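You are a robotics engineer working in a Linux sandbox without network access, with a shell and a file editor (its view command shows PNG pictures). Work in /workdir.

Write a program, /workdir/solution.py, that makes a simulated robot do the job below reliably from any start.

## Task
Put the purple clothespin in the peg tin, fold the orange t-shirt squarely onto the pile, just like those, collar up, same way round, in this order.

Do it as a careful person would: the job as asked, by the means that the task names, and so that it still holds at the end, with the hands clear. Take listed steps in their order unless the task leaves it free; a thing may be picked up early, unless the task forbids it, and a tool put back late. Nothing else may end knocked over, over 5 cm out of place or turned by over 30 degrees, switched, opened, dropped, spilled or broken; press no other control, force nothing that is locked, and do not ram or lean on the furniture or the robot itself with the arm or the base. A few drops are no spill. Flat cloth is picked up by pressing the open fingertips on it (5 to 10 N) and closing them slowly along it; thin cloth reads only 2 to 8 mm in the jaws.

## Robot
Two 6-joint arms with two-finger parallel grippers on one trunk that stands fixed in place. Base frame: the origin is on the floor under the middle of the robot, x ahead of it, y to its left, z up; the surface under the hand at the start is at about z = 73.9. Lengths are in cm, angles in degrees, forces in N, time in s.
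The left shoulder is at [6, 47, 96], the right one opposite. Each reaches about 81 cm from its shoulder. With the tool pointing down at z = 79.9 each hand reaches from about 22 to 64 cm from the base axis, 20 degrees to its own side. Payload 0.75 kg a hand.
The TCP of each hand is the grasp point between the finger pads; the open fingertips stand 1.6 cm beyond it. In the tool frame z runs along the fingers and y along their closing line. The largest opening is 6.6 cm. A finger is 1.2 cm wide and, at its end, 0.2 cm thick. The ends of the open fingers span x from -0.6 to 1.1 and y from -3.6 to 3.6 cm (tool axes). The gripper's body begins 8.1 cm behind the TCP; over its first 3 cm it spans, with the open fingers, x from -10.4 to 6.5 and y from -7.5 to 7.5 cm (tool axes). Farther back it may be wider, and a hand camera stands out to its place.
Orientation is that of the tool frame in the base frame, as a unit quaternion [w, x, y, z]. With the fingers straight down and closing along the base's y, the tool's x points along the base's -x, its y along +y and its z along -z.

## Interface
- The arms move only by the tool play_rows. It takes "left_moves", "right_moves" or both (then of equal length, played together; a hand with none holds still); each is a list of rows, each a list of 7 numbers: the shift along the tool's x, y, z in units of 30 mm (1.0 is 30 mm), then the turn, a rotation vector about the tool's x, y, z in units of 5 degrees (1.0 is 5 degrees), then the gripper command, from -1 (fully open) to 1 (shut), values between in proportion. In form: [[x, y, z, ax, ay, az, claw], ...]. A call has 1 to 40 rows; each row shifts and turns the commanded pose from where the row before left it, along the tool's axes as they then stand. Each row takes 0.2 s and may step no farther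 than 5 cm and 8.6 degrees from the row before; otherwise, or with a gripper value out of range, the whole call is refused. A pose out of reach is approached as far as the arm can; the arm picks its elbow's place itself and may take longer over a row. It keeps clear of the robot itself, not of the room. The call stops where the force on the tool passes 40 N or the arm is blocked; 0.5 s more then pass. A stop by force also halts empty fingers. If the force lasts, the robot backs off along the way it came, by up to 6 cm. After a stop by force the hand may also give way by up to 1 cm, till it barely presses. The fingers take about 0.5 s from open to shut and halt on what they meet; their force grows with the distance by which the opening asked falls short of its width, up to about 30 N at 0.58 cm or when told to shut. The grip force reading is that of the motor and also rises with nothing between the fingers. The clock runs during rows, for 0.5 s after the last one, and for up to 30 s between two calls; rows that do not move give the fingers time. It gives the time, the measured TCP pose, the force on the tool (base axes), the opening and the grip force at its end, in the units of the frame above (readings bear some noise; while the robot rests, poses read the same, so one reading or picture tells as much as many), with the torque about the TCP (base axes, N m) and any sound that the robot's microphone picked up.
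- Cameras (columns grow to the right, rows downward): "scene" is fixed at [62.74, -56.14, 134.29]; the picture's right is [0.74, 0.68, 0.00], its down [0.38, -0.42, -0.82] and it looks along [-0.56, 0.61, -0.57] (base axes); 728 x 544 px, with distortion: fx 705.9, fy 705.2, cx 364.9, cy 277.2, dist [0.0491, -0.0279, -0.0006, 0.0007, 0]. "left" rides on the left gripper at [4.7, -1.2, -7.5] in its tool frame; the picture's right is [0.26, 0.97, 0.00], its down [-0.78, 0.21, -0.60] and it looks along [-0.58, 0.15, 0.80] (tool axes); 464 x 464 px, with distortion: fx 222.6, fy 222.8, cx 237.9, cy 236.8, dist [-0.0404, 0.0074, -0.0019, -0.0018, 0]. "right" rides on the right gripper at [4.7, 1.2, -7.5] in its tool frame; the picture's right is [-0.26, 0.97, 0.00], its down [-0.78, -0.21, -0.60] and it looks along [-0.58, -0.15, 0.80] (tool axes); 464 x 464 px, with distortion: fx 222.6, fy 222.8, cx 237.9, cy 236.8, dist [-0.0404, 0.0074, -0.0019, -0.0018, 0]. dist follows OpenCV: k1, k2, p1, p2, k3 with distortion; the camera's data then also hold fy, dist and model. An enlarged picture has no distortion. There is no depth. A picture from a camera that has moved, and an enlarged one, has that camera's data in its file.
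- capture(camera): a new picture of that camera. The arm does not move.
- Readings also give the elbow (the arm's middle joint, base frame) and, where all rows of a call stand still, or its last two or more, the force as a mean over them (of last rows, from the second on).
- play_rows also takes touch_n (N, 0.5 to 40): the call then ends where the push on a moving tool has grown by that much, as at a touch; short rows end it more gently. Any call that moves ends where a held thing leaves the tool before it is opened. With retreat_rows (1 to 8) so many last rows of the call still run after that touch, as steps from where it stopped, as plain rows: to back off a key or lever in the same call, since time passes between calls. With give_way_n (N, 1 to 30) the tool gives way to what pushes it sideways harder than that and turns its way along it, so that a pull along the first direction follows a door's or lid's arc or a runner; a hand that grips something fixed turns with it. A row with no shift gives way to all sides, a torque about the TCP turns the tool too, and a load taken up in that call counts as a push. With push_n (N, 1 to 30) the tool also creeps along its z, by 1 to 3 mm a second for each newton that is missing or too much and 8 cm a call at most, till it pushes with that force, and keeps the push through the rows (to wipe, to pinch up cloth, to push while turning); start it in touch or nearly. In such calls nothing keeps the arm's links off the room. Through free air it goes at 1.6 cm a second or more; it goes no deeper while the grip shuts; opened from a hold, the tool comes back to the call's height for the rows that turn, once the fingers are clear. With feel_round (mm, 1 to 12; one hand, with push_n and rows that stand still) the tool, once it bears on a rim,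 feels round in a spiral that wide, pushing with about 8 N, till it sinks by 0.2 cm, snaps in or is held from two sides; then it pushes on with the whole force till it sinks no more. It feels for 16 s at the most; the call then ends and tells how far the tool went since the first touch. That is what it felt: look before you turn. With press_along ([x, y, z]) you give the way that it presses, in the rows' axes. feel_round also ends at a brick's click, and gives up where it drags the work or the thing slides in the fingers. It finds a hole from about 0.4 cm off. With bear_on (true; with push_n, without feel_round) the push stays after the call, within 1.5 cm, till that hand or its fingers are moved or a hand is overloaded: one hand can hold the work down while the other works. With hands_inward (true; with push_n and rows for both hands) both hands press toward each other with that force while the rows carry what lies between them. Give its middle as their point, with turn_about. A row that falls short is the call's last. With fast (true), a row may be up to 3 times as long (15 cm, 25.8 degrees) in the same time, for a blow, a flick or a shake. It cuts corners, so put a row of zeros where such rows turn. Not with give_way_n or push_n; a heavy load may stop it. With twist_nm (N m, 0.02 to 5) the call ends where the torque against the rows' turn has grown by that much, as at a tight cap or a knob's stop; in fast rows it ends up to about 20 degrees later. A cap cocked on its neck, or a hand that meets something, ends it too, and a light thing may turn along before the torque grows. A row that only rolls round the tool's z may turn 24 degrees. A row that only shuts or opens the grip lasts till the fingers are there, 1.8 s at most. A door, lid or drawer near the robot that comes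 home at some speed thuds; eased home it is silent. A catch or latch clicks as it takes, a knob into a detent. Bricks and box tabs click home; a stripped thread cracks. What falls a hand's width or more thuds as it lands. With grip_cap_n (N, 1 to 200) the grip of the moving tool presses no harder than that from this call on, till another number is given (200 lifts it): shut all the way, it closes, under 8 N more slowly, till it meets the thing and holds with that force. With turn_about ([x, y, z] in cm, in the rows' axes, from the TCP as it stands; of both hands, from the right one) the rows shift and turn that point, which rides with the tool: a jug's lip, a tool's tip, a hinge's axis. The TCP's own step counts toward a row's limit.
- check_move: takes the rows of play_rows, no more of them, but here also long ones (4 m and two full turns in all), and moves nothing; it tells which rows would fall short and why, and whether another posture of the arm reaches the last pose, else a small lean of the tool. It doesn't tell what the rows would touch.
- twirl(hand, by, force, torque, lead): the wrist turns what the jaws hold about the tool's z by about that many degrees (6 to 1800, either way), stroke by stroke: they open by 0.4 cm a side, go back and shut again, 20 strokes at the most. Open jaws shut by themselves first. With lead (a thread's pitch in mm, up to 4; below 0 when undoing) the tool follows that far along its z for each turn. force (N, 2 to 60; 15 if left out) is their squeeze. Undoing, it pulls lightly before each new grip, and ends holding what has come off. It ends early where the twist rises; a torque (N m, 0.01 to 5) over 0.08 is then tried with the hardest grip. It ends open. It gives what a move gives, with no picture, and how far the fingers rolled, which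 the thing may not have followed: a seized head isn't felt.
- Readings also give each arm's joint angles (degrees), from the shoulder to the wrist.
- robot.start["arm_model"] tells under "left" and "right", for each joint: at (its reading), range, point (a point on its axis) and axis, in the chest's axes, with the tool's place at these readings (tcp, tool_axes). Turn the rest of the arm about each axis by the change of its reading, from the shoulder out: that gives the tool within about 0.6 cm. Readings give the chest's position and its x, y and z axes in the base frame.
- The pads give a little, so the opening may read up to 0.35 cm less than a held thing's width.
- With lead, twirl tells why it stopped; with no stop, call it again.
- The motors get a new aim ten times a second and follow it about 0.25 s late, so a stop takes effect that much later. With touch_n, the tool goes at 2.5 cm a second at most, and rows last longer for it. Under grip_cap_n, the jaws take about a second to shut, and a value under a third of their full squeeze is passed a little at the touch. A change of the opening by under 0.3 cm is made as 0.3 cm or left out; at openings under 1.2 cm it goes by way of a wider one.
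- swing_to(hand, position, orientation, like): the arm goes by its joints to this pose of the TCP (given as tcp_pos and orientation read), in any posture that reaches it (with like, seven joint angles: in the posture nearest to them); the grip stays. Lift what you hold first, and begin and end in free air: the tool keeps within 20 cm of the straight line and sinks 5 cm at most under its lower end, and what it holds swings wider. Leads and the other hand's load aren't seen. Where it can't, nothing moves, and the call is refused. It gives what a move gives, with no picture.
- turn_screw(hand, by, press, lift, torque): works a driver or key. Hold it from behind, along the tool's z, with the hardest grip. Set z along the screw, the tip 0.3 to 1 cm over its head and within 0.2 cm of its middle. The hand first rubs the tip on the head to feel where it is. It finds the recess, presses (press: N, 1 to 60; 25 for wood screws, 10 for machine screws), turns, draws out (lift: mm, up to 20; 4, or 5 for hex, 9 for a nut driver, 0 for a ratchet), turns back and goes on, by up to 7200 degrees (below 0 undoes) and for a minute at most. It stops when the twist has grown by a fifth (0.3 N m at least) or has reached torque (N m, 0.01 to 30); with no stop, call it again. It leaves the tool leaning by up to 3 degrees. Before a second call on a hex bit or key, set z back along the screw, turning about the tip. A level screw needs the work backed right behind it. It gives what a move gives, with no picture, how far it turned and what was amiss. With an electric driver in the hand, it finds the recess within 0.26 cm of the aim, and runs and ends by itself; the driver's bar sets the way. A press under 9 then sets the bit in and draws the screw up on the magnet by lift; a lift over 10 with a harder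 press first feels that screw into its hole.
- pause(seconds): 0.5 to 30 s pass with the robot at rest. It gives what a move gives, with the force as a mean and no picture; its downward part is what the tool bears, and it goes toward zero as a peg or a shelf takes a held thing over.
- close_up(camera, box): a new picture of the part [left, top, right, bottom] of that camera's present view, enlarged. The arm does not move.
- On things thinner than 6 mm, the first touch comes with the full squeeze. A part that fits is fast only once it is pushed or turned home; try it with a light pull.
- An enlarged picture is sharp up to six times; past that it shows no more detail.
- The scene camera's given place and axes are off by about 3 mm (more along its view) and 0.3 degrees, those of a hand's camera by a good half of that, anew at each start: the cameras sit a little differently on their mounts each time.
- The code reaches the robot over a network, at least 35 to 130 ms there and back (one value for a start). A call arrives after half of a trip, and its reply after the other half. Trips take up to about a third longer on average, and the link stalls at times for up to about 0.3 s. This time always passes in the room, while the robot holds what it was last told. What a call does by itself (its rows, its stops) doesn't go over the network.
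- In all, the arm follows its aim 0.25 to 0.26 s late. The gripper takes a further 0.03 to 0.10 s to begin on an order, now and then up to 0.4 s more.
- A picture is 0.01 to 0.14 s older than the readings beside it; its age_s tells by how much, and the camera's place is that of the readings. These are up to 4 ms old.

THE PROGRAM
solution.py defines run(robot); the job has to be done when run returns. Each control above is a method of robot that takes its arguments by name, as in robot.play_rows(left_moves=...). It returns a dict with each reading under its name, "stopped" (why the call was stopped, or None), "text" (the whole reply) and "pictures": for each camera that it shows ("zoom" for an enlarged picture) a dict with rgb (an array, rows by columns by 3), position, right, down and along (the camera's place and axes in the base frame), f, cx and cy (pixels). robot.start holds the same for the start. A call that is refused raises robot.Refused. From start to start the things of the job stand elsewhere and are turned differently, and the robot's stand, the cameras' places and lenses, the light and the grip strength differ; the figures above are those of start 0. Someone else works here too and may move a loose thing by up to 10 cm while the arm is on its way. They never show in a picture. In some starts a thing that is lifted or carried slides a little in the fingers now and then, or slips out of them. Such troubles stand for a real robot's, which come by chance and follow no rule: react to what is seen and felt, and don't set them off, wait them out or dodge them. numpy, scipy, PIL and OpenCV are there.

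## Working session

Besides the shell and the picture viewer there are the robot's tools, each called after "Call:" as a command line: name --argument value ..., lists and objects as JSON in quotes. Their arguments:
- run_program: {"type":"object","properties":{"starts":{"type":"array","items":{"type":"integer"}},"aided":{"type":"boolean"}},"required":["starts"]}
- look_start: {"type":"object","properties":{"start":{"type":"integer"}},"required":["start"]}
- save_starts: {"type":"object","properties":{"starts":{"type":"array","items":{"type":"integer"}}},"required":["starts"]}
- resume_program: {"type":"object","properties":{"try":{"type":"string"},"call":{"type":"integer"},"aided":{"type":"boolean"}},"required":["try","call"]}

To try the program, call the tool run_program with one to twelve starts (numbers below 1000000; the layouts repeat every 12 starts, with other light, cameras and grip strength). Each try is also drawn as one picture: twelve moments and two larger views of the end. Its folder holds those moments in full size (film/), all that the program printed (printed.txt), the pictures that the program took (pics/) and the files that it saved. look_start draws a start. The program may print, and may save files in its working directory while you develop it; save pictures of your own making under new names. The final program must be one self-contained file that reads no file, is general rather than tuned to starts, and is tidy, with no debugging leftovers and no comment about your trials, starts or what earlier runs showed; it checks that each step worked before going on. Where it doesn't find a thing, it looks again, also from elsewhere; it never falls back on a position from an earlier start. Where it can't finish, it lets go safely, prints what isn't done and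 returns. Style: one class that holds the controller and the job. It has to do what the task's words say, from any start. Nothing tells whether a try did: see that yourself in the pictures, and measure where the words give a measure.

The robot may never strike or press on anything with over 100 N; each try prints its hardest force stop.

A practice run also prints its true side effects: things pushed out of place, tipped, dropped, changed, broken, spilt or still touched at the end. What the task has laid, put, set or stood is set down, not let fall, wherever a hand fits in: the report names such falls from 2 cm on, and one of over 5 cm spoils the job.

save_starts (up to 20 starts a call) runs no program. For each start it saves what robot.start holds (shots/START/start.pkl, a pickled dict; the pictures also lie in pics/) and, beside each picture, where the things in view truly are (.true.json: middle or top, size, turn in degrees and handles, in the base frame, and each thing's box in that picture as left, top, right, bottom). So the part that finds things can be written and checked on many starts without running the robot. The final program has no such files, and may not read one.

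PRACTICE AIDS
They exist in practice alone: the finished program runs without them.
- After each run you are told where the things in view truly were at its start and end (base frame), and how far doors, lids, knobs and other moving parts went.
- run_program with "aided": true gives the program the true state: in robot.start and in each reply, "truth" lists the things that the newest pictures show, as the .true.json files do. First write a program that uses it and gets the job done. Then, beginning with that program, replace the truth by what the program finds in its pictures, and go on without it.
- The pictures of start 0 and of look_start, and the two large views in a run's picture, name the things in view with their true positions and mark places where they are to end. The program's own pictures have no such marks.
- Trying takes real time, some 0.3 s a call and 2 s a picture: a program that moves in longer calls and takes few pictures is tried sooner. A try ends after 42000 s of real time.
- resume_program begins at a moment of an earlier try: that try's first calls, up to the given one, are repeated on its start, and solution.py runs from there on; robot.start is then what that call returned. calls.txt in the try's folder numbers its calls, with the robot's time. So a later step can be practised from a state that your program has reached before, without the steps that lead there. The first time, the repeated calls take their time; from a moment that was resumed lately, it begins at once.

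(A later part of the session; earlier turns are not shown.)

Call:
run_program --starts '[7]' --aided true

```text
start 7: the program ran to its end; ended at 5 s after 49 calls; force stops 0; side effects: none; picture: runs/029_start7/film.png
truly, at the start (base frame, cm): purple clothespin middle [34.4, 32.3, 73.5], turned 114.0 degrees; peg tin top [26.0, -37.4, 73.5], turned 167.0 degrees; orange t-shirt middle [43.0, 0.4, 73.3], its own corners (two of the hem, then the upper outer ends) [[19.7, -16.0, 73.2], [20.1, 17.3, 73.3], [54.8, 25.5, 73.3], [54.2, -25.0, 73.3]], the middle of its top edge [63.3, 0.2, 73.2], 100% lying open; peg tin middle [26.0, -37.4, 75.1], turned -103.0 degrees; folded child t-shirt middle [48.7, -42.5, 76.2], turned -93.0 degrees; folded child t-shirt middle [48.5, -42.4, 74.0], turned -95.0 degrees; clothespin jaw middle [35.1, 32.8, 73.5], turned to -0.0 degrees (shut 0.0, open 14.0)
truly, at the end (base frame, cm): purple clothespin middle [34.4, 32.3, 73.5], turned 114.0 degrees; peg tin top [26.0, -37.4, 73.5], turned 167.0 degrees; orange t-shirt middle [43.0, 0.4, 73.3], its own corners (two of the hem, then the upper outer ends) [[19.7, -16.0, 73.2], [20.1, 17.3, 73.3], [54.8, 25.5, 73.3], [54.2, -25.0, 73.3]], the middle of its top edge [63.3, 0.2, 73.2], 100% lying open; clothespin jaw middle [35.1, 32.8, 73.5], turned to -0.0 degrees (shut 0.0, open 14.0); folded child t-shirt middle [48.7, -42.5, 76.2], turned -93.0 degrees; peg tin middle [26.0, -37.4, 75.1], turned -103.0 degrees; folded child t-shirt middle [48.5, -42.4, 74.0], turned -95.0 degrees; mending carton middle [63.0, 56.7, 79.0], turned -95.0 degrees
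truly, parts that move: clothespin jaw turns from 0 (shut) to 14 (open) degrees: -0 at the start, -0 to -0 on the way, -0 at the end
(True, 'every row is in reach')
hem 0 [(20, 6), (21.5, 6), (23, 3), (24.5, 0)]
hem 1.5 [(20, 0), (21.5, 0), (23, 0), (24.5, 0)]
half [(19, None), (20.5, 12), (22, -8), (23.5, -24)]
```

```bash
cd /workdir && wc -l src/*.py && cat src/a_head.py
```

```text
   281 src/a_head.py
   267 src/b_ctl.py
   371 src/c_job.py
   919 src/core.py
    61 src/d_dev.py
    12 src/mk.py
    10 src/x_chk.py
    13 src/x_dry.py
    14 src/x_look.py
     9 src/x_snap.py
    27 src/x_t.py
  1984 total
"""Put the purple clothespin in the peg tin, then fold the orange t-shirt onto the pile.

Lengths are in cm and angles in degrees. A hand's place is that of its fingertips. A flat
thing's pose is (x, y, yaw); in its own axes u runs towards the collar and v to the left.
"""
import cv2
import numpy as np
from scipy.optimize import least_squares
from scipy.spatial.transform import Rotation

SIDE = {"left": 1, "right": -1}
HAND = {1: "left", -1: "right"}
SHOULDER = {hand: np.array([6., 47. * side, 96.]) for hand, side in SIDE.items()}
DOWN = Rotation.from_matrix(np.diag([-1., 1., -1.]))
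UP = np.array([0., 0., 1.])
LEVEL = np.array([1., 1., 0.])
TIP = 1.6                                   # from the TCP to the fingertips
OPEN = 6.6
UPPER_ARM, FOREARM, WRIST = 30.6, 29.9, 21.6
FLAT_SIDE = [(0, 16.65), (26.5, 16.65), (24.9, 20.3), (34.4, 25.5), (40.8, 14)]
COLLAR = [(43.8, 6.6), (45, 5.3), (43.5, 0), (45, -5.3), (43.8, -6.6)]
NECK = 43.5                                 # from the hem to the back of the collar
PILE_LENGTH, PILE_WIDTH, PILE_HEIGHT = 21.4, 18.9, 4.1
TIN_RADIUS, TIN_HEIGHT = 5.15, 4.


# ---------------------------------------------------------------- geometry

def heading(angle):
    return np.array([np.cos(np.radians(angle)), np.sin(np.radians(angle)), 0.])


def angle_of(vector):
    return np.degrees(np.arctan2(vector[1], vector[0]))


def wrapped(angle, period=360.):
    return (angle + period / 2) % period - period / 2


def placed(pose, points):
    """Points (u, v) of a flat thing in the base frame, at height 0."""
    axes = np.array([heading(pose[2]), heading(pose[2] + 90)])
    return np.asarray(points, float) @ axes + [pose[0], pose[1], 0.]


def pose_of(points):
    """The middle of the points and the heading of their long axis."""
    middle = points.mean(0)
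    return np.r_[middle[:2], angle_of(np.linalg.svd(points - middle, full_matrices=False)[2][0])]


def shirt_outline(shape):
    """shape: the hem's pose, then a side and its half widths at hem and shoulder per fold."""
    sides = {1: FLAT_SIDE, -1: FLAT_SIDE}
    for side, at_hem, at_shoulder in np.reshape(shape[3:], (-1, 3)):
        sides[round(side)] = [(0, at_hem), (46.3 - .38 * at_shoulder, at_shoulder)]
    return placed(shape, sides[1] + COLLAR + [(u, -v) for u, v in sides[-1][::-1]])


def packet_outline(shape):
    """shape: the pose of a folded shirt's middle, its length up to the neck, and its width."""
    end, edge = shape[3] / 2, shape[4] / 2
    collar = [(u - NECK + end, v) for u, v in COLLAR]
    return placed(shape, [(-end, edge), (end - .7, edge), *collar, (end - .7, -edge), (-end, -edge)])


def tin_outline(middle):
    return np.array([[*middle, 0.] + TIN_RADIUS * heading(a) for a in range(0, 360, 20)])


def outside(points, outline):
    """Level distance of the points from an outline, negative within it."""
    a = outline[:, :2]
    edge = np.roll(a, -1, 0) - a
    d = points[:, None, :2] - a
    along = np.clip((d * edge).sum(-1) / (edge * edge).sum(-1), 0, 1)
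    distance = np.linalg.norm(d - along[..., None] * edge, axis=-1).min(1)
    spans = (d[..., 1] >= 0) != (d[..., 1] >= edge[:, 1])
    before = (d[..., 0] * edge[:, 1] < d[..., 1] * edge[:, 0]) == (edge[:, 1] > 0)
    return np.where((spans & before).sum(1) % 2, -distance, distance)


def curve(start, start_heading, end, end_heading, count):
    """Points and headings along a smooth curve between two level poses."""
    t = np.linspace(0, 1, count + 1)[1:, None]
    chord = end - start
    a, b = (np.linalg.norm(chord) * heading(h) for h in (start_heading, end_heading))
    c2, c3 = 3 * chord - 2 * a - b, a + b - 2 * chord
    return start + a * t + c2 * t**2 + c3 * t**3, angle_of((a + 2 * c2 * t + 3 * c3 * t**2).T)


def leaned(turn, lean, toward):
    """The orientation with its fingers swung by lean toward that heading."""
    return Rotation.from_rotvec(np.radians(lean) * heading(toward - 90)) * turn


def tool(yaw=0., lean=0., toward=0.):
    """Fingers down, the camera looking along yaw and the jaws closing across it."""
    return leaned(Rotation.from_euler("z", yaw, degrees=True) * DOWN, lean, toward)


def azimuth(hand, tip):
    return angle_of(tip - SHOULDER[hand])


def spare_reach(hand, tip, turn):
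    wrist = tip - WRIST * turn.apply(UP) - SHOULDER[hand]
    out, up = np.hypot(wrist[0], wrist[1]), wrist[2]
    lowest = np.radians(10.)
    if np.arctan2(up, out) > lowest:
        return UPPER_ARM + FOREARM - np.hypot(out, up)
    return FOREARM - np.hypot(max(out - UPPER_ARM * np.cos(lowest), 0), up - UPPER_ARM * np.sin(lowest))


def reaching(hand, tip, turn, spare=.6, toward=None):
    """The orientation, leaned no more than the arm needs to get there."""
    toward = azimuth(hand, tip) if toward is None else toward
    for lean in np.arange(0, 50, .5):
        result = leaned(turn, lean, toward)
        if spare_reach(hand, tip, result) >= spare:
            break
    return result


def base_lean(tip):
    """How far the fingers must point back for the gripper to clear the robot's base."""
    return np.clip((27. - tip[0]) * 5, 0, 28)


# ---------------------------------------------------------------- pictures

def lens(picture):
    matrix = np.array([[picture["f"], 0, picture["cx"]],
                       [0, picture.get("fy", picture["f"]), picture["cy"]], [0, 0, 1.]])
    return matrix, np.array(picture.get("dist", np.zeros(5)), float)


def axes_of(picture):
    return np.array([picture["right"], picture["down"], picture["along"]], float)


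def sample(picture, image, points):
    """What the image shows at a grid of points; 0 where they are out of view."""
    local = (points - picture["position"]) @ axes_of(picture).T
    x, y = (local[..., i] / np.maximum(local[..., 2], 1e-3) for i in (0, 1))
    matrix, (k1, k2, p1, p2, k3) = lens(picture)
    r = np.minimum(x * x + y * y, 3)
    gain = 1 + k1 * r + k2 * r**2 + k3 * r**3
    column = matrix[0, 0] * (x * gain + 2 * p1 * x * y + p2 * (r + 2 * x * x)) + matrix[0, 2]
    row = matrix[1, 1] * (y * gain + p1 * (r + 2 * y * y) + 2 * p2 * x * y) + matrix[1, 2]
    column, row = (np.where(r < 3, c, -9).astype(np.float32) for c in (column, row))
    return cv2.remap(image, column, row, cv2.INTER_LINEAR)


def table_grid(height, step):
    x, y = np.mgrid[18:78:step, -72:72:step]
    return np.dstack([x, y, np.full_like(x, height)])


def morphed(mask, operation, size):
    return cv2.morphologyEx(mask.astype(np.uint8), operation, np.ones((size, size), np.uint8))


def colour_masks(picture):
    """The picture's pixels sorted by their tint against that of the table."""
    logs = np.log(cv2.GaussianBlur(picture["rgb"].astype(np.float32), (0, 0), .8) + 6)
    seen = sample(picture, logs, table_grid(74., .5)).reshape(-1, 3)
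    seen = seen[seen.min(1) > 1]
    if not len(seen):
        seen = logs.reshape(-1, 3)
    pale = seen.min(1)
    logs -= np.median(seen[pale > np.percentile(pale, 95) - .25], 0)
    red, blue, light = logs[..., 0] - logs[..., 1], logs[..., 2] - logs[..., 1], logs.max(-1)
    strong = red[(red > .33) & (light > -.5)]
    orange = red > .68 * (np.median(strong) if len(strong) > 200 else .45)
    teal = blue > .25 * red + .07
    masks = {"shirt": (orange & (blue < 0) & (light > -1.1)) | ((blue < -.5) & (light > -.15)),
             "peg": (blue > .2) & (red > .03) & (light > -1.) | (blue > .34) & (red > .08),
             "tin": (red < -.13) & ~teal,
             "pile": (red < -.28) & teal,
             "dark": morphed((light < -.8) & (abs(red) < .17), cv2.MORPH_OPEN, 5),
             "plain": morphed((light > -.8) & (abs(red) < .15) & (abs(blue) < .2), cv2.MORPH_OPEN, 3)}
    return {name: mask.astype(np.uint8) for name, mask in masks.items()}


def patches(view, thing, height, least, most):
    """The thing's colour patches of that area in cm², largest first, as points at that height."""
    step = .2
    grid = table_grid(height, step)
    mask = sample(view, view[thing] * 255, grid) > 127
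    count, labels = cv2.connectedComponents(morphed(mask, cv2.MORPH_DILATE, 13))
    found = [grid[mask & (labels == i)] for i in range(1, count)]
    return sorted((p for p in found if least <= len(p) * step**2 <= most), key=len, reverse=True)


def border_rays(view, thing):
    """Rays through the thing's border, leaving out where an arm or the frame cuts it."""
    contours, _ = cv2.findContours(morphed(view[thing], cv2.MORPH_OPEN, 3),
                                   cv2.RETR_EXTERNAL, cv2.CHAIN_APPROX_NONE)
    ground = view["plain"] | view["pile"] if thing == "shirt" else view["plain"]
    free = morphed(ground, cv2.MORPH_DILATE, 9) > morphed(view["dark"], cv2.MORPH_DILATE, 9)
    free[:3] = free[-3:] = free[:, :3] = free[:, -3:] = False
    pixels = [p for c in contours if len(c) > 50 for p in c[:, 0] if free[p[1], p[0]]]
    if not pixels:
        return np.zeros((0, 3))
    flat = cv2.undistortPoints(np.array(pixels, float)[:, None], *lens(view))[:, 0]
    rays = np.c_[flat, np.ones(len(flat))] @ axes_of(view)
    return rays[rays[:, 2] < -.2]


def hits(eye, rays, height):
    return eye + rays * ((height - eye[2]) / rays[:, 2:])


def fit(views, thing, outline, guess, spread, heights, window=8.):
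    """Fit outline(shape) to the thing's border, allowing each camera its own small error.

    Gives the shape, each camera's angular error, the share of the outline that was seen,
    and the share of the border that lies well outside the outline.
    """
    guess, size = np.array(guess, float), len(guess)
    borders = []
    for view in views:
        rays = border_rays(view, thing)
        points = hits(view["position"], rays, np.mean(heights))
        near = abs(outside(points, outline(guess))) < window
        _, spaced = np.unique(np.round(points[near, :2] / .8), axis=0, return_index=True)
        borders.append(rays[near][spaced])

    def seen(x):
        layers = [[] for _ in heights]
        for view, rays, error in zip(views, borders, x[size:].reshape(-1, 6)):
            turn = Rotation.from_rotvec(np.radians(error[:3])).as_matrix()
            eye = view["pivot"] + turn @ (view["position"] - view["pivot"]) + error[3:]
            for layer, height in zip(layers, heights):
                layer.append(hits(eye, rays @ turn.T, height))
        points = np.array([np.vstack(layer) for layer in layers])
        misses = np.array([outside(layer, outline(x[:size])) for layer in points])
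        return points[misses.argmin(0), np.arange(points.shape[1])], misses.min(0)

    def residuals(x, scale):
        misses = seen(x)[1]
        return np.r_[np.sign(misses) * scale * np.sqrt(np.log1p((misses / scale)**2)) / .6, (x - prior) / doubt]

    x = prior = np.r_[guess, np.zeros(6 * len(views))]
    doubt = np.concatenate([spread] + [np.repeat(view["doubt"], 3) for view in views])
    for scale in (4., .6):
        x = least_squares(residuals, x, args=(scale,), x_scale=doubt, max_nfev=20).x
    points, misses = seen(x)
    if len(points) < 8:
        return guess, np.zeros((len(views), 3)), 0., 0.
    corners = outline(x[:size])
    rim = np.vstack([np.linspace(a, b, int(np.linalg.norm(b - a)) + 1, endpoint=False)
                     for a, b in zip(corners, np.roll(corners, -1, 0))])
    covered = np.linalg.norm((rim[:, None] - points)[..., :2], axis=-1).min(1) < 1.3
    return x[:size], x[size:].reshape(-1, 6)[:, :3], covered.mean(), (misses > 2.5).mean()


def landmark_shift(picture, outline, at, search=3.5, window=3.2, step=.1):
    """How far the cloth's outline round a landmark lies from its expected place, seen close up."""
    n, k = int((window + search) / step), int(window / step)
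    a, b = np.mgrid[-n:n + 1, -n:n + 1] * step
    image = sample(picture, picture["rgb"], at + np.dstack([a, b, 0 * a]))
    logs, light = np.log(image.astype(np.float32) + 6), image.max(-1)
    redness = cv2.GaussianBlur(logs[..., 0] - .7 * logs[..., 1] - .3 * logs[..., 2], (0, 0), 1)
    lit = light >= .5 * np.percentile(light, 90)
    low, high = np.percentile(redness[lit], [8, 92])
    cloth = (redness > low + max(.17, .45 * (high - low))) & (light > 45)
    label = np.where(cloth, 1., -1. * morphed(lit | cloth, cv2.MORPH_ERODE, 5)).astype(np.float32)
    disc = np.hypot(a, b)[n - k:n + k + 1, n - k:n + k + 1] <= window
    known = cv2.matchTemplate(abs(label), disc.astype(np.float32), cv2.TM_CCORR)
    scores = []
    for yaw in (0, -5, 5, -10, 10):
        corners = Rotation.from_euler("z", yaw, degrees=True).apply(outline - at)[:, 1::-1] / step + k
        inside = cv2.fillPoly(np.zeros(disc.shape, np.uint8), [np.round(corners * 16).astype(np.int32)], 1, shift=4)
        match = cv2.matchTemplate(label, ((inside * 2. - 1) * disc).astype(np.float32), cv2.TM_CCORR)
        scores.append((match - .85 * known) / disc.sum() - .003 * (a * a + b * b)[k:-k, k:-k] - .001 * abs(yaw))
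    _, i, j = np.unravel_index(np.argmax(scores), np.shape(scores))
    return np.array([i - n + k, j - n + k, 0]) * step
```

```bash
cd /workdir && cat src/b_ctl.py
```

```text
class Laundry:
    """The controller and the job."""

    def __init__(self, robot):
        self.robot = robot
        self.reading = robot.start
        self.aim = {hand: self.pose(hand) for hand in SIDE}
        self.gap = dict.fromkeys(SIDE, OPEN)
        self.table = 73.9       # as told, until it has been touched
        self.squint = {}        # each hand camera's angular error, in its arm's axes
        self.free = 1           # the side away from the pile
        self.tin = self.pile = self.shirt = self.packet = None

    # ------------------------------------------------------------ moving

    def pose(self, hand):
        w, x, y, z = self.reading[hand + "_orientation"]
        turn = Rotation.from_quat([x, y, z, w])
        return np.array(self.reading[hand + "_tcp_pos"], float) + TIP * turn.apply(UP), turn

    def tip(self, hand):
        return self.pose(hand)[0]

    def at(self, pose, u, v, height=0.):
        return placed(pose, (u, v)) + (self.table + height) * UP

    def holds(self, *hands, width=.08):
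        gaps = [(self.reading[h + "_finger_gap"], self.reading[h + "_grasp_force"]) for h in hands]
        return all(gap >= width and (force >= 3 or gap >= .3) for gap, force in gaps)

    def rows(self, hand, path):
        tip, turn = self.aim[hand]
        tcp, rows = tip - TIP * turn.apply(UP), []
        for tip, new_turn, gap in path:
            new_tcp = tip - TIP * new_turn.apply(UP)
            shift, twist = turn.inv().apply(new_tcp - tcp), (turn.inv() * new_turn).as_rotvec()
            rows.append(np.r_[shift / 3, np.degrees(twist) / 5, np.clip(1 - 2 * gap / OPEN, -1, 1)].tolist())
            tcp, turn = new_tcp, new_turn
        return rows

    def play(self, paths, **options):
        """Play each hand's rows of (tip, turn, gap); False if they were stopped."""
        for first in range(0, max(map(len, paths.values())), 40):
            parts = {hand: path[first:first + 40] for hand, path in paths.items()}
            moves = {hand + "_moves": self.rows(hand, part) for hand, part in parts.items()}
            self.reading = self.robot.play_rows(**moves, **options)
            for hand, part in parts.items():
                tip, turn, self.gap[hand] = part[-1]
                lag = self.tip(hand) - tip
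                self.aim[hand] = tip, turn
                if self.reading["stopped"] or ("hand out of reach" in self.reading["text"]
                                               and np.linalg.norm(lag) > 2):
                    self.aim[hand] = self.pose(hand)
                elif "push_n" in options:
                    way = turn.apply(options["press_along"])
                    self.aim[hand] = tip + way * (lag @ way + .1 * options["push_n"]), turn
                elif lag[2] < 0 or self.reading[hand + "_force"][2] < 2:
                    self.aim[hand] = tip + (lag[2] - np.clip(lag[2], -.6, .2)) * UP, turn
            if self.reading["stopped"]:
                return False
        return True

    def move(self, ways, step=4., rest=0, **options):
        """Move hands together through waypoints (tip, turn, gap); what is left out stays."""
        paths = {hand: [(*self.aim[hand], self.gap[hand])] for hand in ways}
        for stops in zip(*ways.values()):
            legs, count = {}, 1
            for hand, stop in zip(ways, stops):
                last = paths[hand][-1]
                tip, turn, gap = (old if new is None else new for new, old in zip([*stop, None, None], last))
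                turn = reaching(hand, tip, turn, .3)
                shift, twist = tip - last[0], (turn * last[1].inv()).as_rotvec()
                legs[hand] = last, shift, twist, gap
                count = max(count, np.linalg.norm(shift) / step, np.degrees(np.linalg.norm(twist)) / 8.3)
            for hand, (last, shift, twist, gap) in legs.items():
                paths[hand] += [(last[0] + t * shift, Rotation.from_rotvec(t * twist) * last[1], gap)
                                for t in np.linspace(0, 1, int(np.ceil(count)) + 1)[1:]]
        return self.play({hand: path[1:] + path[-1:] * rest for hand, path in paths.items()}, **options)

    def settle(self, goals, axes=1., tries=2):
        """Make up for the way by which the soft joints trail their aim."""
        for _ in range(tries):
            errors = {hand: (goal - self.tip(hand)) * axes for hand, goal in goals.items()}
            ways = {hand: [(self.aim[hand][0] + .9 * error,)] for hand, error in errors.items()
                    if .35 < np.linalg.norm(error) < 4}
            if not ways or not self.move(ways, step=1.5):
                return

    def pushing(self, hands, force):
        down = np.mean([self.aim[hand][1].inv().apply(-UP) for hand in hands], 0)
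        return {"push_n": force, "press_along": (down / np.linalg.norm(down)).tolist()}

    def press(self, hands, force=5):
        """Sink until the fingertips bear on what is under them."""
        for count in [5] + [3] * 9:
            before = {hand: self.tip(hand)[2] for hand in hands}
            self.play({h: [(*self.aim[h], self.gap[h])] * count for h in hands}, **self.pushing(hands, force))
            hands = [h for h in hands if self.reading[h + "_force"][2]
                     < np.interp(before[h] - self.tip(h)[2], [.05, .2, .6], [1.5, 3.5, 4.5])]
            if not hands:
                return

    def ease_off(self, hand, clearance):
        """Rise from a press until the fingertips are just clear."""
        height = self.tip(hand)[2] + clearance
        for step in [.5] + [.3] * 7:
            self.move({hand: [(self.aim[hand][0] + step * UP,)]})
            if self.tip(hand)[2] >= height and self.reading[hand + "_force"][2] < 1.5:
                return

    def rise(self, hands, height):
        ways = {hand: [(self.aim[hand][0] * LEVEL + (self.table + height) * UP,)] for hand in hands
                if self.aim[hand][0][2] < self.table + height - 1}
        if ways:
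            self.move(ways)

    def park(self, *hands):
        self.rise(hands, 10)
        self.move({h: [(np.array([36, 38 * SIDE[h], self.table + 26]), tool(), OPEN)] for h in hands})

    def let_go(self, sweeps, gap=1.3):
        """Open a little and draw the fingers off the cloth along each hand's sweep."""
        self.move({hand: [(None, None, gap)] * 2 + [(self.aim[hand][0] + sweep,),
                                                    (self.aim[hand][0] + 1.15 * sweep + 4 * UP,)]
                   for hand, sweep in sweeps.items()}, step=1.3)

    # ------------------------------------------------------------ looking

    def picture(self, camera):
        """A new picture, with the camera's known error taken out and the doubt that remains."""
        picture = dict(self.robot.capture(camera=camera)["pictures"][camera])
        eye = np.array(picture["position"], float)
        picture.update(position=eye, pivot=eye, doubt=(.3, .3))
        if camera in SIDE:
            picture.update(pivot=self.tip(camera), doubt=(4., .5))
        if camera in self.squint:
            tip = self.tip(camera)
            arm = Rotation.from_euler("z", azimuth(camera, tip), degrees=True)
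            turn = Rotation.from_rotvec(np.radians(arm.apply(self.squint[camera])))
            picture.update({axis: turn.apply(picture[axis]) for axis in ("right", "down", "along")},
                           position=tip + turn.apply(eye - tip), doubt=(.8, .4))
        return picture

    def view(self, camera):
        picture = self.picture(camera)
        return {**picture, **colour_masks(picture)}

    def find(self, thing, height, least, most):
        """The points of the thing's largest patch, looking from more and more places."""
        for spot in (None, (38, 38), (30, 18), (44, 52), (27, 45)):
            if spot:
                self.rise(SIDE, 14)
                self.move({hand: [(np.array([spot[0], spot[1] * side, self.table + 26]), tool(), OPEN)]
                           for hand, side in SIDE.items()}, rest=1)
            found = [patch for camera in ("scene", *SIDE)
                     for patch in patches(self.view(camera), thing, self.table + height, least, most)]
            if found:
                return max(found, key=len)
        raise RuntimeError(f"the {thing} is nowhere to be seen")

    def look_down(self, hand, pose, height):
        self.rise([hand], 14)
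        self.move({hand: [(self.at(pose, -3, 0, height), tool(pose[2] - 15 * SIDE[hand], -12, pose[2]), OPEN)]}, rest=1)
        return self.view(hand)

    def survey(self):
        """Views of the middle of the table from all three cameras."""
        self.rise(SIDE, 9)
        self.move({hand: [(np.array([37, 19 * side, self.table + 25]), tool(-40 * side), OPEN)]
                   for hand, side in SIDE.items()}, rest=1)
        return [self.view(camera) for camera in (*SIDE, "scene")]

    # ------------------------------------------------------------ the clothespin

    def see_tin(self, views):
        """Update the tin's place; False if too little of it shows."""
        found = [patch for view in views for patch in patches(view, "tin", self.table + 2.5, 20, 260)]
        if not found:
            return False
        middle, _, covered, _ = fit(views, "tin", tin_outline, max(found, key=len).mean(0)[:2], [4, 4],
                                    self.table + np.linspace(.2, TIN_HEIGHT, 3), 5)
        self.tin = np.r_[middle, 0.]
        return covered > .25

    def pick_peg(self, hand, peg):
        """Close in on the peg, looking again on the way, and lift it."""
        yaw = azimuth(hand, self.at(peg, 0, 0))
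        for height in (10, 4, 4, 4):
            yaw += wrapped(peg[2] - yaw, 180)
            tip = self.at(peg, 0, 0, height)
            self.move({hand: [(tip, tool(yaw, base_lean(tip), 180), OPEN)]}, rest=1)
            found = patches(self.view(hand), "peg", self.table + .8, 2.5, 30)
            if not found:
                return False
            peg = pose_of(found[0])
            if height < 5 and np.linalg.norm(peg[:2] - tip[:2]) < 1.5 and abs(wrapped(peg[2] - yaw, 180)) < 20:
                break
        else:
            return False
        tip = self.at(peg, 0, 0, 2.5)
        self.move({hand: [(tip, tool(yaw + wrapped(peg[2] - yaw, 180), base_lean(tip), 180), 4.2)]})
        self.settle({hand: tip}, LEVEL)
        self.press([hand])
        touched = self.tip(hand)[2] - 2.1 * abs(self.pose(hand)[1].apply([0, 1, 0])[2])
        if abs(touched - self.table) < 2:
            self.table = touched - .1
        self.ease_off(hand, .25)
        self.move({hand: [(None, None, 0.)]}, rest=5, grip_cap_n=15)
        self.rise([hand], 9)
        return self.holds(hand, width=.6)

    def set_peg_down(self, hand, tip):
        """Lower the peg till it touches and leave it; False if it is caught up too high."""
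        self.move({hand: [(self.aim[hand][0] * LEVEL + (tip[2] + 2) * UP,)]}, step=1.5)
        self.settle({hand: tip}, LEVEL, 1)
        self.press([hand])
        down = self.tip(hand)[2] < tip[2] + 1.6
        if down:
            self.move({hand: [(self.aim[hand][0] + .6 * UP, None, 2.8)]}, rest=2)
        self.rise([hand], 10)
        return down

    def lay_peg_in_tin(self, hand):
        for _ in range(5):
            tip = self.at(self.tin, 0, 0, 9.5)
            self.move({hand: [(tip, tool(0, base_lean(tip), 180))]}, rest=1)
            if not self.holds(hand, width=.6):
                return False
            if not (self.see_tin([self.view(hand)]) or self.see_tin([self.view("scene")])):
                self.move({hand: [(np.array([34, tip[1], self.table + 28]), tool(0, 15, 180))]}, rest=1)
                self.see_tin([self.view(hand), self.view("scene")])
            elif np.linalg.norm(self.tin[:2] - tip[:2]) < 2.5:
                tip = self.at(self.tin, 0, 0, 6.5)
                self.move({hand: [(tip,)]})
                self.settle({hand: tip}, LEVEL)
                if self.holds(hand, width=.6) and self.set_peg_down(hand, self.at(self.tin, 0, 0, .4)):
                    return True
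        raise RuntimeError("the clothespin does not go into the tin")

    def put_peg_away(self):
        self.tin = np.r_[self.find("tin", 2.5, 30, 260).mean(0)[:2], 0.]
        tin_hand = HAND[1 if self.tin[1] > 0 else -1]
        for _ in range(8):
            peg = pose_of(self.find("peg", .8, 2.5, 30))
            if np.linalg.norm(peg[:2] - self.tin[:2]) < TIN_RADIUS - 1:
                return
            near = np.linalg.norm(peg[:2] - SHOULDER[tin_hand][:2]) < 59
            hand = tin_hand if near or peg[1] * SIDE[tin_hand] > 0 else HAND[-SIDE[tin_hand]]
            if np.linalg.norm(self.tip(HAND[-SIDE[hand]])[:2] - peg[:2]) < 34:
                self.park(HAND[-SIDE[hand]])
            if not self.pick_peg(hand, peg):
                self.move({hand: [(self.aim[hand][0] * LEVEL + (self.table + 22) * UP, None, OPEN)]}, rest=1)
            elif hand != tin_hand:
                between = np.array([36., 0., self.table])
                self.move({hand: [(between + 7 * UP, tool())]})
                if self.holds(hand, width=.6) and not self.set_peg_down(hand, between):
                    raise RuntimeError("there is no room to pass the clothespin on")
                self.park(hand)
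            elif self.lay_peg_in_tin(hand):
                view = self.view(hand)
                self.see_tin([view])
                if all(np.linalg.norm(patch.mean(0)[:2] - self.tin[:2]) < TIN_RADIUS - 1
                       for patch in patches(view, "peg", self.table + 1.2, 1.5, 30)):
                    return
        raise RuntimeError("the clothespin could not be carried to the tin")
```

```bash
cd /workdir && cat src/c_job.py
```

```text
    # ------------------------------------------------------------ folding

    def see_pile(self):
        hand = HAND[-self.free]
        for _ in range(3):
            views = [self.look_down(hand, self.pile, 24)]
            found = patches(views[0], "pile", self.table + PILE_HEIGHT, 100, 700)
            points = found[0] if found else self.find("pile", PILE_HEIGHT, 100, 700)
            middle, _, yaw = cv2.minAreaRect(points[:, :2].astype(np.float32))
            guess = [*middle, wrapped(yaw, 90), PILE_LENGTH, PILE_WIDTH]
            views.append(self.look_down(hand, guess, 13))
            self.pile, _, covered, _ = fit(views, "pile", packet_outline, guess, [3, 3, 10, .3, .3],
                                           [self.table + PILE_HEIGHT - 1], 4)
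            if covered > .6:
                return
        raise RuntimeError("the pile cannot be made out")

    def see_flat_shirt(self):
        """Find the spread shirt; its known outline also shows how the hand cameras squint."""
        views = self.survey()
        found = [patch for view in views for patch in patches(view, "shirt", self.table, 300, 3000)[:1]]
        if not found:
            found = [self.find("shirt", 0, 300, 3000)]
            views = [self.view(camera) for camera in (*SIDE, "scene")]
        middle = np.percentile(np.vstack(found), [2, 98], axis=0).mean(0)
        self.shirt, errors, covered, _ = fit(views, "shirt", shirt_outline, [middle[0] - 22, middle[1], 0],
                                             [8, 8, 15], [self.table + .2], 11)
        if covered < .5:
            raise RuntimeError("the t-shirt does not lie spread out")
        for hand, error in zip(SIDE, errors):
            arm = Rotation.from_euler("z", azimuth(hand, self.tip(hand)), degrees=True)
            self.squint[hand] = self.squint.get(hand, 0) + arm.inv().apply(error)

    def see_shirt(self, guess, views=None):
        """Update the shirt's shape; False if it does not lie folded as the guess has it."""
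        spread = [4, 4, 8] + [1e-3, .8, .8] * (len(guess) // 3 - 1)
        self.shirt, _, covered, beyond = fit(views or self.survey(), "shirt", shirt_outline, guess, spread,
                                             [self.table + .5])
        return covered > .5 and beyond < .08

    def slide(self, goal, u, lead=0.):
        """Draw the whole shirt along the table under one fingertip, till its hem is at goal."""
        shift = np.r_[np.subtract(goal, self.shirt[:2]), 0.]
        way = shift / np.linalg.norm(shift)
        start = self.at(self.shirt, u, 0) + lead * way
        hand = HAND[1 if (start + shift / 2)[1] > 0 else -1]
        farthest = max(start, start + shift, key=lambda p: np.linalg.norm(p - SHOULDER[hand]))
        turn = reaching(hand, farthest, tool(-40 * SIDE[hand]), 2)
        self.move({hand: [(start + 6 * UP, turn, 1.3), (start + 1.8 * UP,)]})
        self.press([hand])
        end = self.aim[hand][0] * UP + self.tip(hand) * LEVEL + shift + 1.6 * way
        self.move({hand: [(end,)]}, step=1.2, **self.pushing([hand], 3))
        if not self.see_shirt(np.r_[goal, self.shirt[2:]]):
            raise RuntimeError("the t-shirt rumpled as it was slid")

    def pinch(self, grips, outline, gap, overhang=.7):
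        """Pinch up the cloth's edge; grips gives (landmark, edge point, outward heading, turn) per hand.

        Gives the height at which each hand felt the table, or None if one came up empty.
        """
        shift = {hand: np.zeros(3) for hand in grips}

        def stop(hand, height):
            _, edge, out, turn = grips[hand]
            across = turn.apply([0, 1, 0])
            across *= np.sign(across @ heading(out))
            beyond = overhang if across[2] < -.06 or overhang > 1 else -.3
            return edge + shift[hand] + (beyond - deeper) * heading(out) - across * gap / 2 + height * UP, turn

        def look(hand, search):
            landmark, edge, out, _ = grips[hand]
            seen = landmark_shift(self.picture(hand), outline + shift[hand], landmark + shift[hand], search)
            shift[hand] += heading(out) * (seen @ heading(out)) if landmark is edge else seen

        empty = list(grips)
        for deeper in (0., .6, 1.):
            self.move({h: [(*stop(h, 7), 6.), stop(h, 3)] for h in empty}, rest=1, grip_cap_n=200)
            for hand in empty:
                look(hand, 3.5)
            astray = empty
            for _ in range(3):
                self.move({h: [(*stop(h, 1.5), gap)] for h in astray})
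                self.settle({h: stop(h, 1.5)[0] for h in astray}, LEVEL)
                self.press(astray, 6)
                for hand in astray:
                    shift[hand][2] += self.tip(hand)[2] - stop(hand, 0)[0][2]
                    look(hand, 1.5)
                misses = {h: self.tip(h) - stop(h, 0)[0] for h in astray}
                astray = [h for h, miss in misses.items()
                          if abs(miss @ heading(grips[h][2])) > .6 or np.linalg.norm(miss) > 1.1]
                if not astray:
                    break
            self.play({h: [(*self.aim[h], 0.)] * 2 for h in empty}, **self.pushing(empty, 6))
            self.move({h: [(self.tip(h) + 2.4 * UP,)] for h in empty}, step=1)
            empty = [h for h in grips if not self.holds(h)]
            if not empty:
                return {hand: shift[hand][2] for hand in grips}
            gap += .5
        self.let_go({hand: 1.5 * heading(grips[hand][2]) for hand in grips}, 2.5)
        return None

    def lay_side_over(self, side, goal, lifts):
        """Take that side's sleeve and hem, draw the shirt to goal and turn the side in."""
        shirt, out = self.shirt, self.shirt[2] + 90 * side
        sleeve, hem = HAND[side], HAND[-side]
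        held = {sleeve: (33.8, 24.8, 14.7, lifts[0]), hem: (2., 14.4, 5.4, lifts[1])}

        def upright(hand, tip, yaw):
            return tool(yaw, 15 if hand == sleeve else -base_lean(tip), yaw)

        def grip(hand, landmark, u, v):
            edge, inner = self.at(shirt, u, v * side), self.at(shirt, u, (v - 1) * side)
            turn = leaned(upright(hand, edge, shirt[2]), 10, out + 180)
            turn = reaching(hand, inner, turn, .7, shirt[2] if hand == sleeve else None)
            return self.at(shirt, landmark[0], landmark[1] * side), edge, out, turn

        def stop(hand, pose, v, height):
            tip = self.at(pose, held[hand][0], v * side, height + felt[hand])
            return tip, reaching(hand, tip, upright(hand, tip, pose[2]), 1.2)

        def drawn(hand, share):
            _, v, _, lift = held[hand]
            return stop(hand, shirt[:3] + share * (goal - shirt[:3]), v - .115 * lift**1.5, lift)

        def swung(hand, angle):
            _, v, radius, _ = held[hand]
            across, up, _ = radius * heading(angle)
            return stop(hand, goal, v - radius + across, 1.5 + .8 * up)

        felt = self.pinch({sleeve: grip(sleeve, FLAT_SIDE[3], 34, 25.3), hem: grip(hem, FLAT_SIDE[0], 1.8, 16.65)},
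                          shirt_outline(shirt), 3.3)
        if felt is None:
            return
        self.move({h: [drawn(h, share) for share in np.linspace(0, 1, 6)] for h in held}, step=2.5)
        if self.holds(*held):
            self.settle({h: drawn(h, 1)[0] for h in held}, tries=1)
            first = 60 if lifts[1] < 5 else 90
            self.move({h: [swung(h, angle) for angle in range(first, 181, 15)] for h in held}, step=2.5, rest=1)
            if self.holds(*held):
                self.settle({h: swung(h, 180)[0] for h in held})
                self.let_go({h: -2.8 * side * heading(goal[2] + 90) for h in held})
                return
            self.move({h: [swung(h, angle) for angle in (90, 45, 0)] for h in held}, step=2.5)
        self.move({h: [(self.aim[h][0] * LEVEL + (self.table + 2) * UP + heading(out),)] for h in held}, step=2)
        self.let_go({h: 2 * heading(out) for h in held}, 2.)

    def fold_side(self, side, goal, lifts):
        """Fold one side in. The far hand reaches its hem corner only with the shirt off centre."""
        goal = np.r_[goal, 0.]
        for _ in range(3):
            flat = len(self.shirt) == 3
            start = [np.clip(self.shirt[0], 24, 25.5), -side * (10 if flat else 7.5)]
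            if (np.linalg.norm(start - self.shirt[:2]) > 2) if flat else (self.shirt[1] * side > -4.5):
                self.slide(start, *((23.3, 13) if flat else (20, 0)))
            before = self.shirt
            self.lay_side_over(side, goal, lifts)
            views = self.survey()
            if self.see_shirt(np.r_[goal, before[3:], side, 8.3, 9.3], views):
                return
            if not self.see_shirt(np.r_[(goal + before[:3]) / 2, before[3:]], views):
                break
        raise RuntimeError("a side of the t-shirt does not lie folded in")

    def fold_first_side(self):
        self.pile = np.r_[self.find("pile", PILE_HEIGHT, 100, 700).mean(0)[:2], 0.]
        self.free = 1 if self.pile[1] < 0 else -1
        self.see_flat_shirt()
        self.see_pile()
        self.see_flat_shirt()
        room = -(np.vstack([tin_outline(self.tin[:2]), packet_outline(self.pile)])[:, 1] * self.free).max()
        goal = 24, -self.free * np.clip(room - 10, 6.5, 9)
        self.fold_side(-self.free, goal, (8.3, 3.6) if room > 26 else (12.5, 8.))

    def fold_second_side(self):
        self.fold_side(self.free, (19.5, self.free), (8.3, 3.6))

    def see_packet(self, guess, views):
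        """Update the folded shirt's shape; False if it is not a tidy oblong."""
        self.packet, _, covered, beyond = fit(views, "shirt", packet_outline, guess, [4, 4, 15, 1.5, 1.5],
                                              self.table + np.array([.8, 1.8]))
        return covered > .45 and beyond < .08 and abs(self.packet[3] - PILE_LENGTH) < 5

    def lay_collar_over(self):
        """Take both shoulders, lift them till the hem follows, and lay them just beyond the hem."""
        shirt, yaw, slant = self.shirt, self.shirt[2], 38.

        def turned(hand, progress, tilt):
            side, out = SIDE[hand], slant * (1 - 2 * progress)
            return leaned(tool(yaw + side * (out + 90), 32, yaw + side * (out - 90)), tilt, yaw + side * out + 180)

        def stop(hand, u, height, progress, tilt=0., v=0.):
            tip = self.at(shirt, u, v + SIDE[hand] * span / 2, height + felt[hand])
            return tip, reaching(hand, tip, turned(hand, progress, tilt))

        def carry(*stops):
            self.move({h: [stop(h, *s) for s in stops] for h in SIDE}, step=2.5, rest=1)
            return self.holds(*SIDE)

        def grip(hand):
            side, width = SIDE[hand], np.clip(widths[hand][1], 8.3, 10.5)
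            edge = self.at(shirt, 46.2 - .38 * width, (width - .6) * side)
            turn = reaching(hand, edge - heading(yaw), turned(hand, 0, 8), .5, yaw + side * (slant - 90))
            return self.at(shirt, 43.3, (width - 1.6) * side), edge, yaw + slant * side, turn

        widths = {HAND[round(side)]: widths for side, *widths in shirt[3:].reshape(-1, 3)}
        felt = self.pinch({hand: grip(hand) for hand in SIDE}, shirt_outline(shirt), 4.)
        if felt is None:
            return None
        span = np.linalg.norm(self.tip("left") - self.tip("right"))
        if not carry((41.5, 5, 0), (40, 14, .2), (38, 23, .4), (31, 23, .55), (24, 20.5, .7, -5),
                     (19, 16, .85, -10), (15.5, 9, 1, -10)):
            carry((34, 12, .5), (42, 4, 0), (42, 2, 0))
            self.let_go({h: 1.5 * heading(yaw + slant * s) for h, s in SIDE.items()}, 2.)
            return None
        drawn = np.r_[placed(shirt, (11, 0))[:2], shirt[2:]]
        corners = {h: self.at(drawn, 0, s * widths[h][0], .4) for h, s in SIDE.items()}
        hem = np.mean([corner + landmark_shift(self.picture(h), shirt_outline(drawn), corner, 5)
                       for h, corner in corners.items()], 0) - self.at(shirt, 0, 0)
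        u, v = hem @ heading(yaw) - 1.3, hem @ heading(yaw + 90)
        carry((u + 1.5, 5, 1, -15, v), (u, 2.2, 1, -20, v))
        self.settle({h: stop(h, u, 2.2, 1, -20, v)[0] for h in SIDE})
        self.let_go({h: 2.4 * heading(yaw + (190 - slant) * s) for h, s in SIDE.items()}, 1.6)
        return np.r_[placed(shirt, (u + 9, v))[:2], yaw + 180, PILE_LENGTH, 18.3]

    def fold_in_half(self):
        for _ in range(3):
            neck = placed(self.shirt, (NECK, 0))[:2]
            if neck[0] + abs(neck[1]) > 64.5:
                self.slide(self.shirt[:2] + [61.5, 0] - neck, 20)
            guess = self.lay_collar_over()
            views = self.survey()
            if guess is not None and self.see_packet(guess, views):
                return
            if not self.see_shirt(self.shirt, views):
                break
        raise RuntimeError("the t-shirt does not lie folded in half")

    # ------------------------------------------------------------ onto the pile

    def tow_round(self, x, yaw):
        """Pinch the fold and tow the packet through a U-turn; it follows like a trailer."""
        free, hand, packet, trail = self.free, HAND[self.free], self.packet, 15.5
        fold, course = self.at(packet, -packet[3] / 2, 0), wrapped(packet[2] + 180 - 90 * free) + 90 * free
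        turn = reaching(hand, fold, leaned(tool(course - 90 * free), 8, course + 180))
        felt = self.pinch({hand: (fold, fold, course, turn)}, packet_outline(packet), 4.6, 1.4)
        if felt is None:
            return packet
        axle = self.tip(hand) * LEVEL - trail * heading(course) + (self.table + 3) * UP
        track = [(axle, course)]
        if course * free < 45 and x + 5 - axle[0] > 6:
            goal = axle + (x + 5 - axle[0]) * np.array([1, .45 * free, 0])
            track += zip(*curve(axle, course, goal, 45 * free, 7))
        courses = np.linspace(track[-1][1], yaw + 180 * free, 18)
        for course in courses[1:]:
            track.append((track[-1][0] + 2 * np.radians(abs(courses[1] - courses[0])) * heading(course), course))
        self.move({hand: [(a + trail * heading(c), tool(c - 90 * free)) for a, c in track]}, step=3)
        course = angle_of(self.aim[hand][1].apply([-1, 0, 0])) + 90 * free
        middle = self.tip(hand) - 9 * heading(course)
        self.let_go({hand: 2 * heading(course)}, 2.)
        return np.r_[middle[:2], wrapped(course + 180), packet[3:]]

    def turn_packet(self):
        """Turn the packet the pile's way round and leave it where an easy arc leads to the pile."""
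        x = np.clip(placed(self.pile, (0, 22 * self.free))[0] - 4, 40, 47)
        bearing = angle_of(self.pile[:2] - [x, 12 * self.free]) + 90 * self.free
        yaw = np.clip(2 * bearing - self.pile[2] + 16 * self.free, -15, 15)
        for _ in range(3):
            guess = self.tow_round(x, yaw)
            if not self.see_packet(guess, self.survey()):
                break
            if abs(wrapped(self.packet[2] - yaw)) < 35:
                return
        raise RuntimeError("the folded t-shirt could not be turned round")

    def scoop(self, hand, edge, yaw, depth):
        """Slide one finger under the packet's side and clamp all its layers."""
        inward, gap = heading(yaw - 90 * SIDE[hand]), 6.
        turn = reaching(hand, edge + (depth + 3) * inward + 2 * UP, tool(yaw, 40, angle_of(inward)), 1., yaw)
        across = turn.apply([0, 1, 0])
        across *= np.sign(across[2])
        tip = edge - 2 * inward + across * gap / 2
        self.move({hand: [(tip + 7 * UP, turn, gap), (tip + 1.8 * UP,)]}, rest=1)
        self.settle({hand: tip}, LEVEL)
        self.press([hand], 4)
        self.move({hand: [(self.aim[hand][0] + (depth + 2.5) * inward,)]}, step=.8, **self.pushing([hand], 3))
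        tip = self.aim[hand][0]
        self.play({hand: [(tip - .42 * (gap - g) * across, turn, g) for g in (4.5, 3, 1.5, 0, 0)]})
        if self.holds(hand, width=.55):
            return True
        self.let_go({hand: -(depth + 2) * inward}, 3.)
        return False

    def tow_onto_pile(self, hand):
        """Tow the clamped packet to the pile, raise its front over the edge and lay it down."""
        free, pile, packet, trail, crab = self.free, self.pile, self.packet, 14., 8.
        offset = self.tip(hand) - self.at(packet, 0, 0)
        goal = self.at(pile, offset @ heading(packet[2]) + .3, offset @ heading(packet[2] + 90) + .5 * free)
        first, last = (yaw - (90 + crab) * free for yaw in (packet[2], pile[2]))
        axles, courses = curve(self.tip(hand) * LEVEL - trail * heading(first), first,
                               goal * LEVEL - (trail + 12) * heading(last), last, 16)
        track = [(a + trail * heading(c), c) for a, c in zip(axles, courses)]
        track += [(goal * LEVEL - left * heading(last), last) for left in (9.5, 6.5, 4.5, 2.5, 1.2, 0)]
        way = []
        for tip, course in track:
            yaw = course + (90 + crab) * free
            front = placed([*tip[:2], yaw], [(u, -3 * free) for u in np.linspace(-11, 13, 7)])
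            height = min(np.interp(outside(front, packet_outline(pile)).min(), [-3, 0, 5], [12.6, 11.5, 2.8]),
                         np.interp(np.linalg.norm((tip - goal)[:2]), [0, 2.5, 6.5], [5.6, 9, 12.6]))
            way.append((tip + (self.table + height) * UP, tool(yaw, 20 if height < 4 else 3, yaw + 90 * free)))
        self.tow(hand, way)
        arrived = self.holds(hand, width=.3)
        if arrived:
            self.settle({hand: way[-1][0]}, tries=1)
        tip, out = self.aim[hand][0], heading(pile[2] - 90 * free)
        self.move({hand: [(tip + (gap - 1) / 2 * out, None, gap) for gap in (2, 3.5, 5)]
                   + [(tip + 2 * out + 7 * UP,)]}, step=1.2)
        return arrived

    def tow(self, hand, way):
        self.move({hand: way}, step=2.5)

    def stack_packet(self):
        hand = HAND[-self.free]
        for _ in range(3):
            packet = self.packet
            self.park(HAND[self.free])
            edge = self.at(packet, 10 - packet[3] / 2, -self.free * packet[4] / 2)
            if self.scoop(hand, edge, packet[2], 2.8) and self.tow_onto_pile(hand):
                return
            if not self.see_packet(np.r_[self.tip(hand)[:2] + [0, 12 * self.free], packet[2:]], self.survey()):
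                break
        raise RuntimeError("the folded t-shirt could not be carried onto the pile")

    def check_pile(self):
        view = self.look_down(HAND[-self.free], self.pile, 24)
        self.packet, _, covered, beyond = fit([view], "shirt", packet_outline, self.pile, [3, 3, 15, 1.5, 1.5],
                                              self.table + PILE_HEIGHT + np.array([.5, 1.5]), 6)

    # ------------------------------------------------------------ the job

    def give_up(self):
        """Set down whatever is held and draw the hands clear."""
        for hand in SIDE:
            self.aim[hand] = self.pose(hand)
            if self.holds(hand):
                self.press([hand])
                self.move({hand: [(None, None, 3.)]}, rest=2)
        self.rise(SIDE, 16)

    def steps(self):
        return [("putting the clothespin in the tin", self.put_peg_away),
                ("folding in the t-shirt's first side", self.fold_first_side),
                ("folding in its second side", self.fold_second_side),
                ("folding it in half", self.fold_in_half),
                ("turning it the pile's way round", self.turn_packet),
                ("laying it on the pile", self.stack_packet),
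                ("squaring it with the pile", self.check_pile)]

    def work(self):
        steps = self.steps()
        for number, (_, step) in enumerate(steps):
            try:
                step()
            except (RuntimeError, self.robot.Refused) as trouble:
                print(f"Stopped because {trouble}. Not done: " + "; ".join(name for name, _ in steps[number:]))
                self.give_up()
                return


def run(robot):
    Laundry(robot).work()
```

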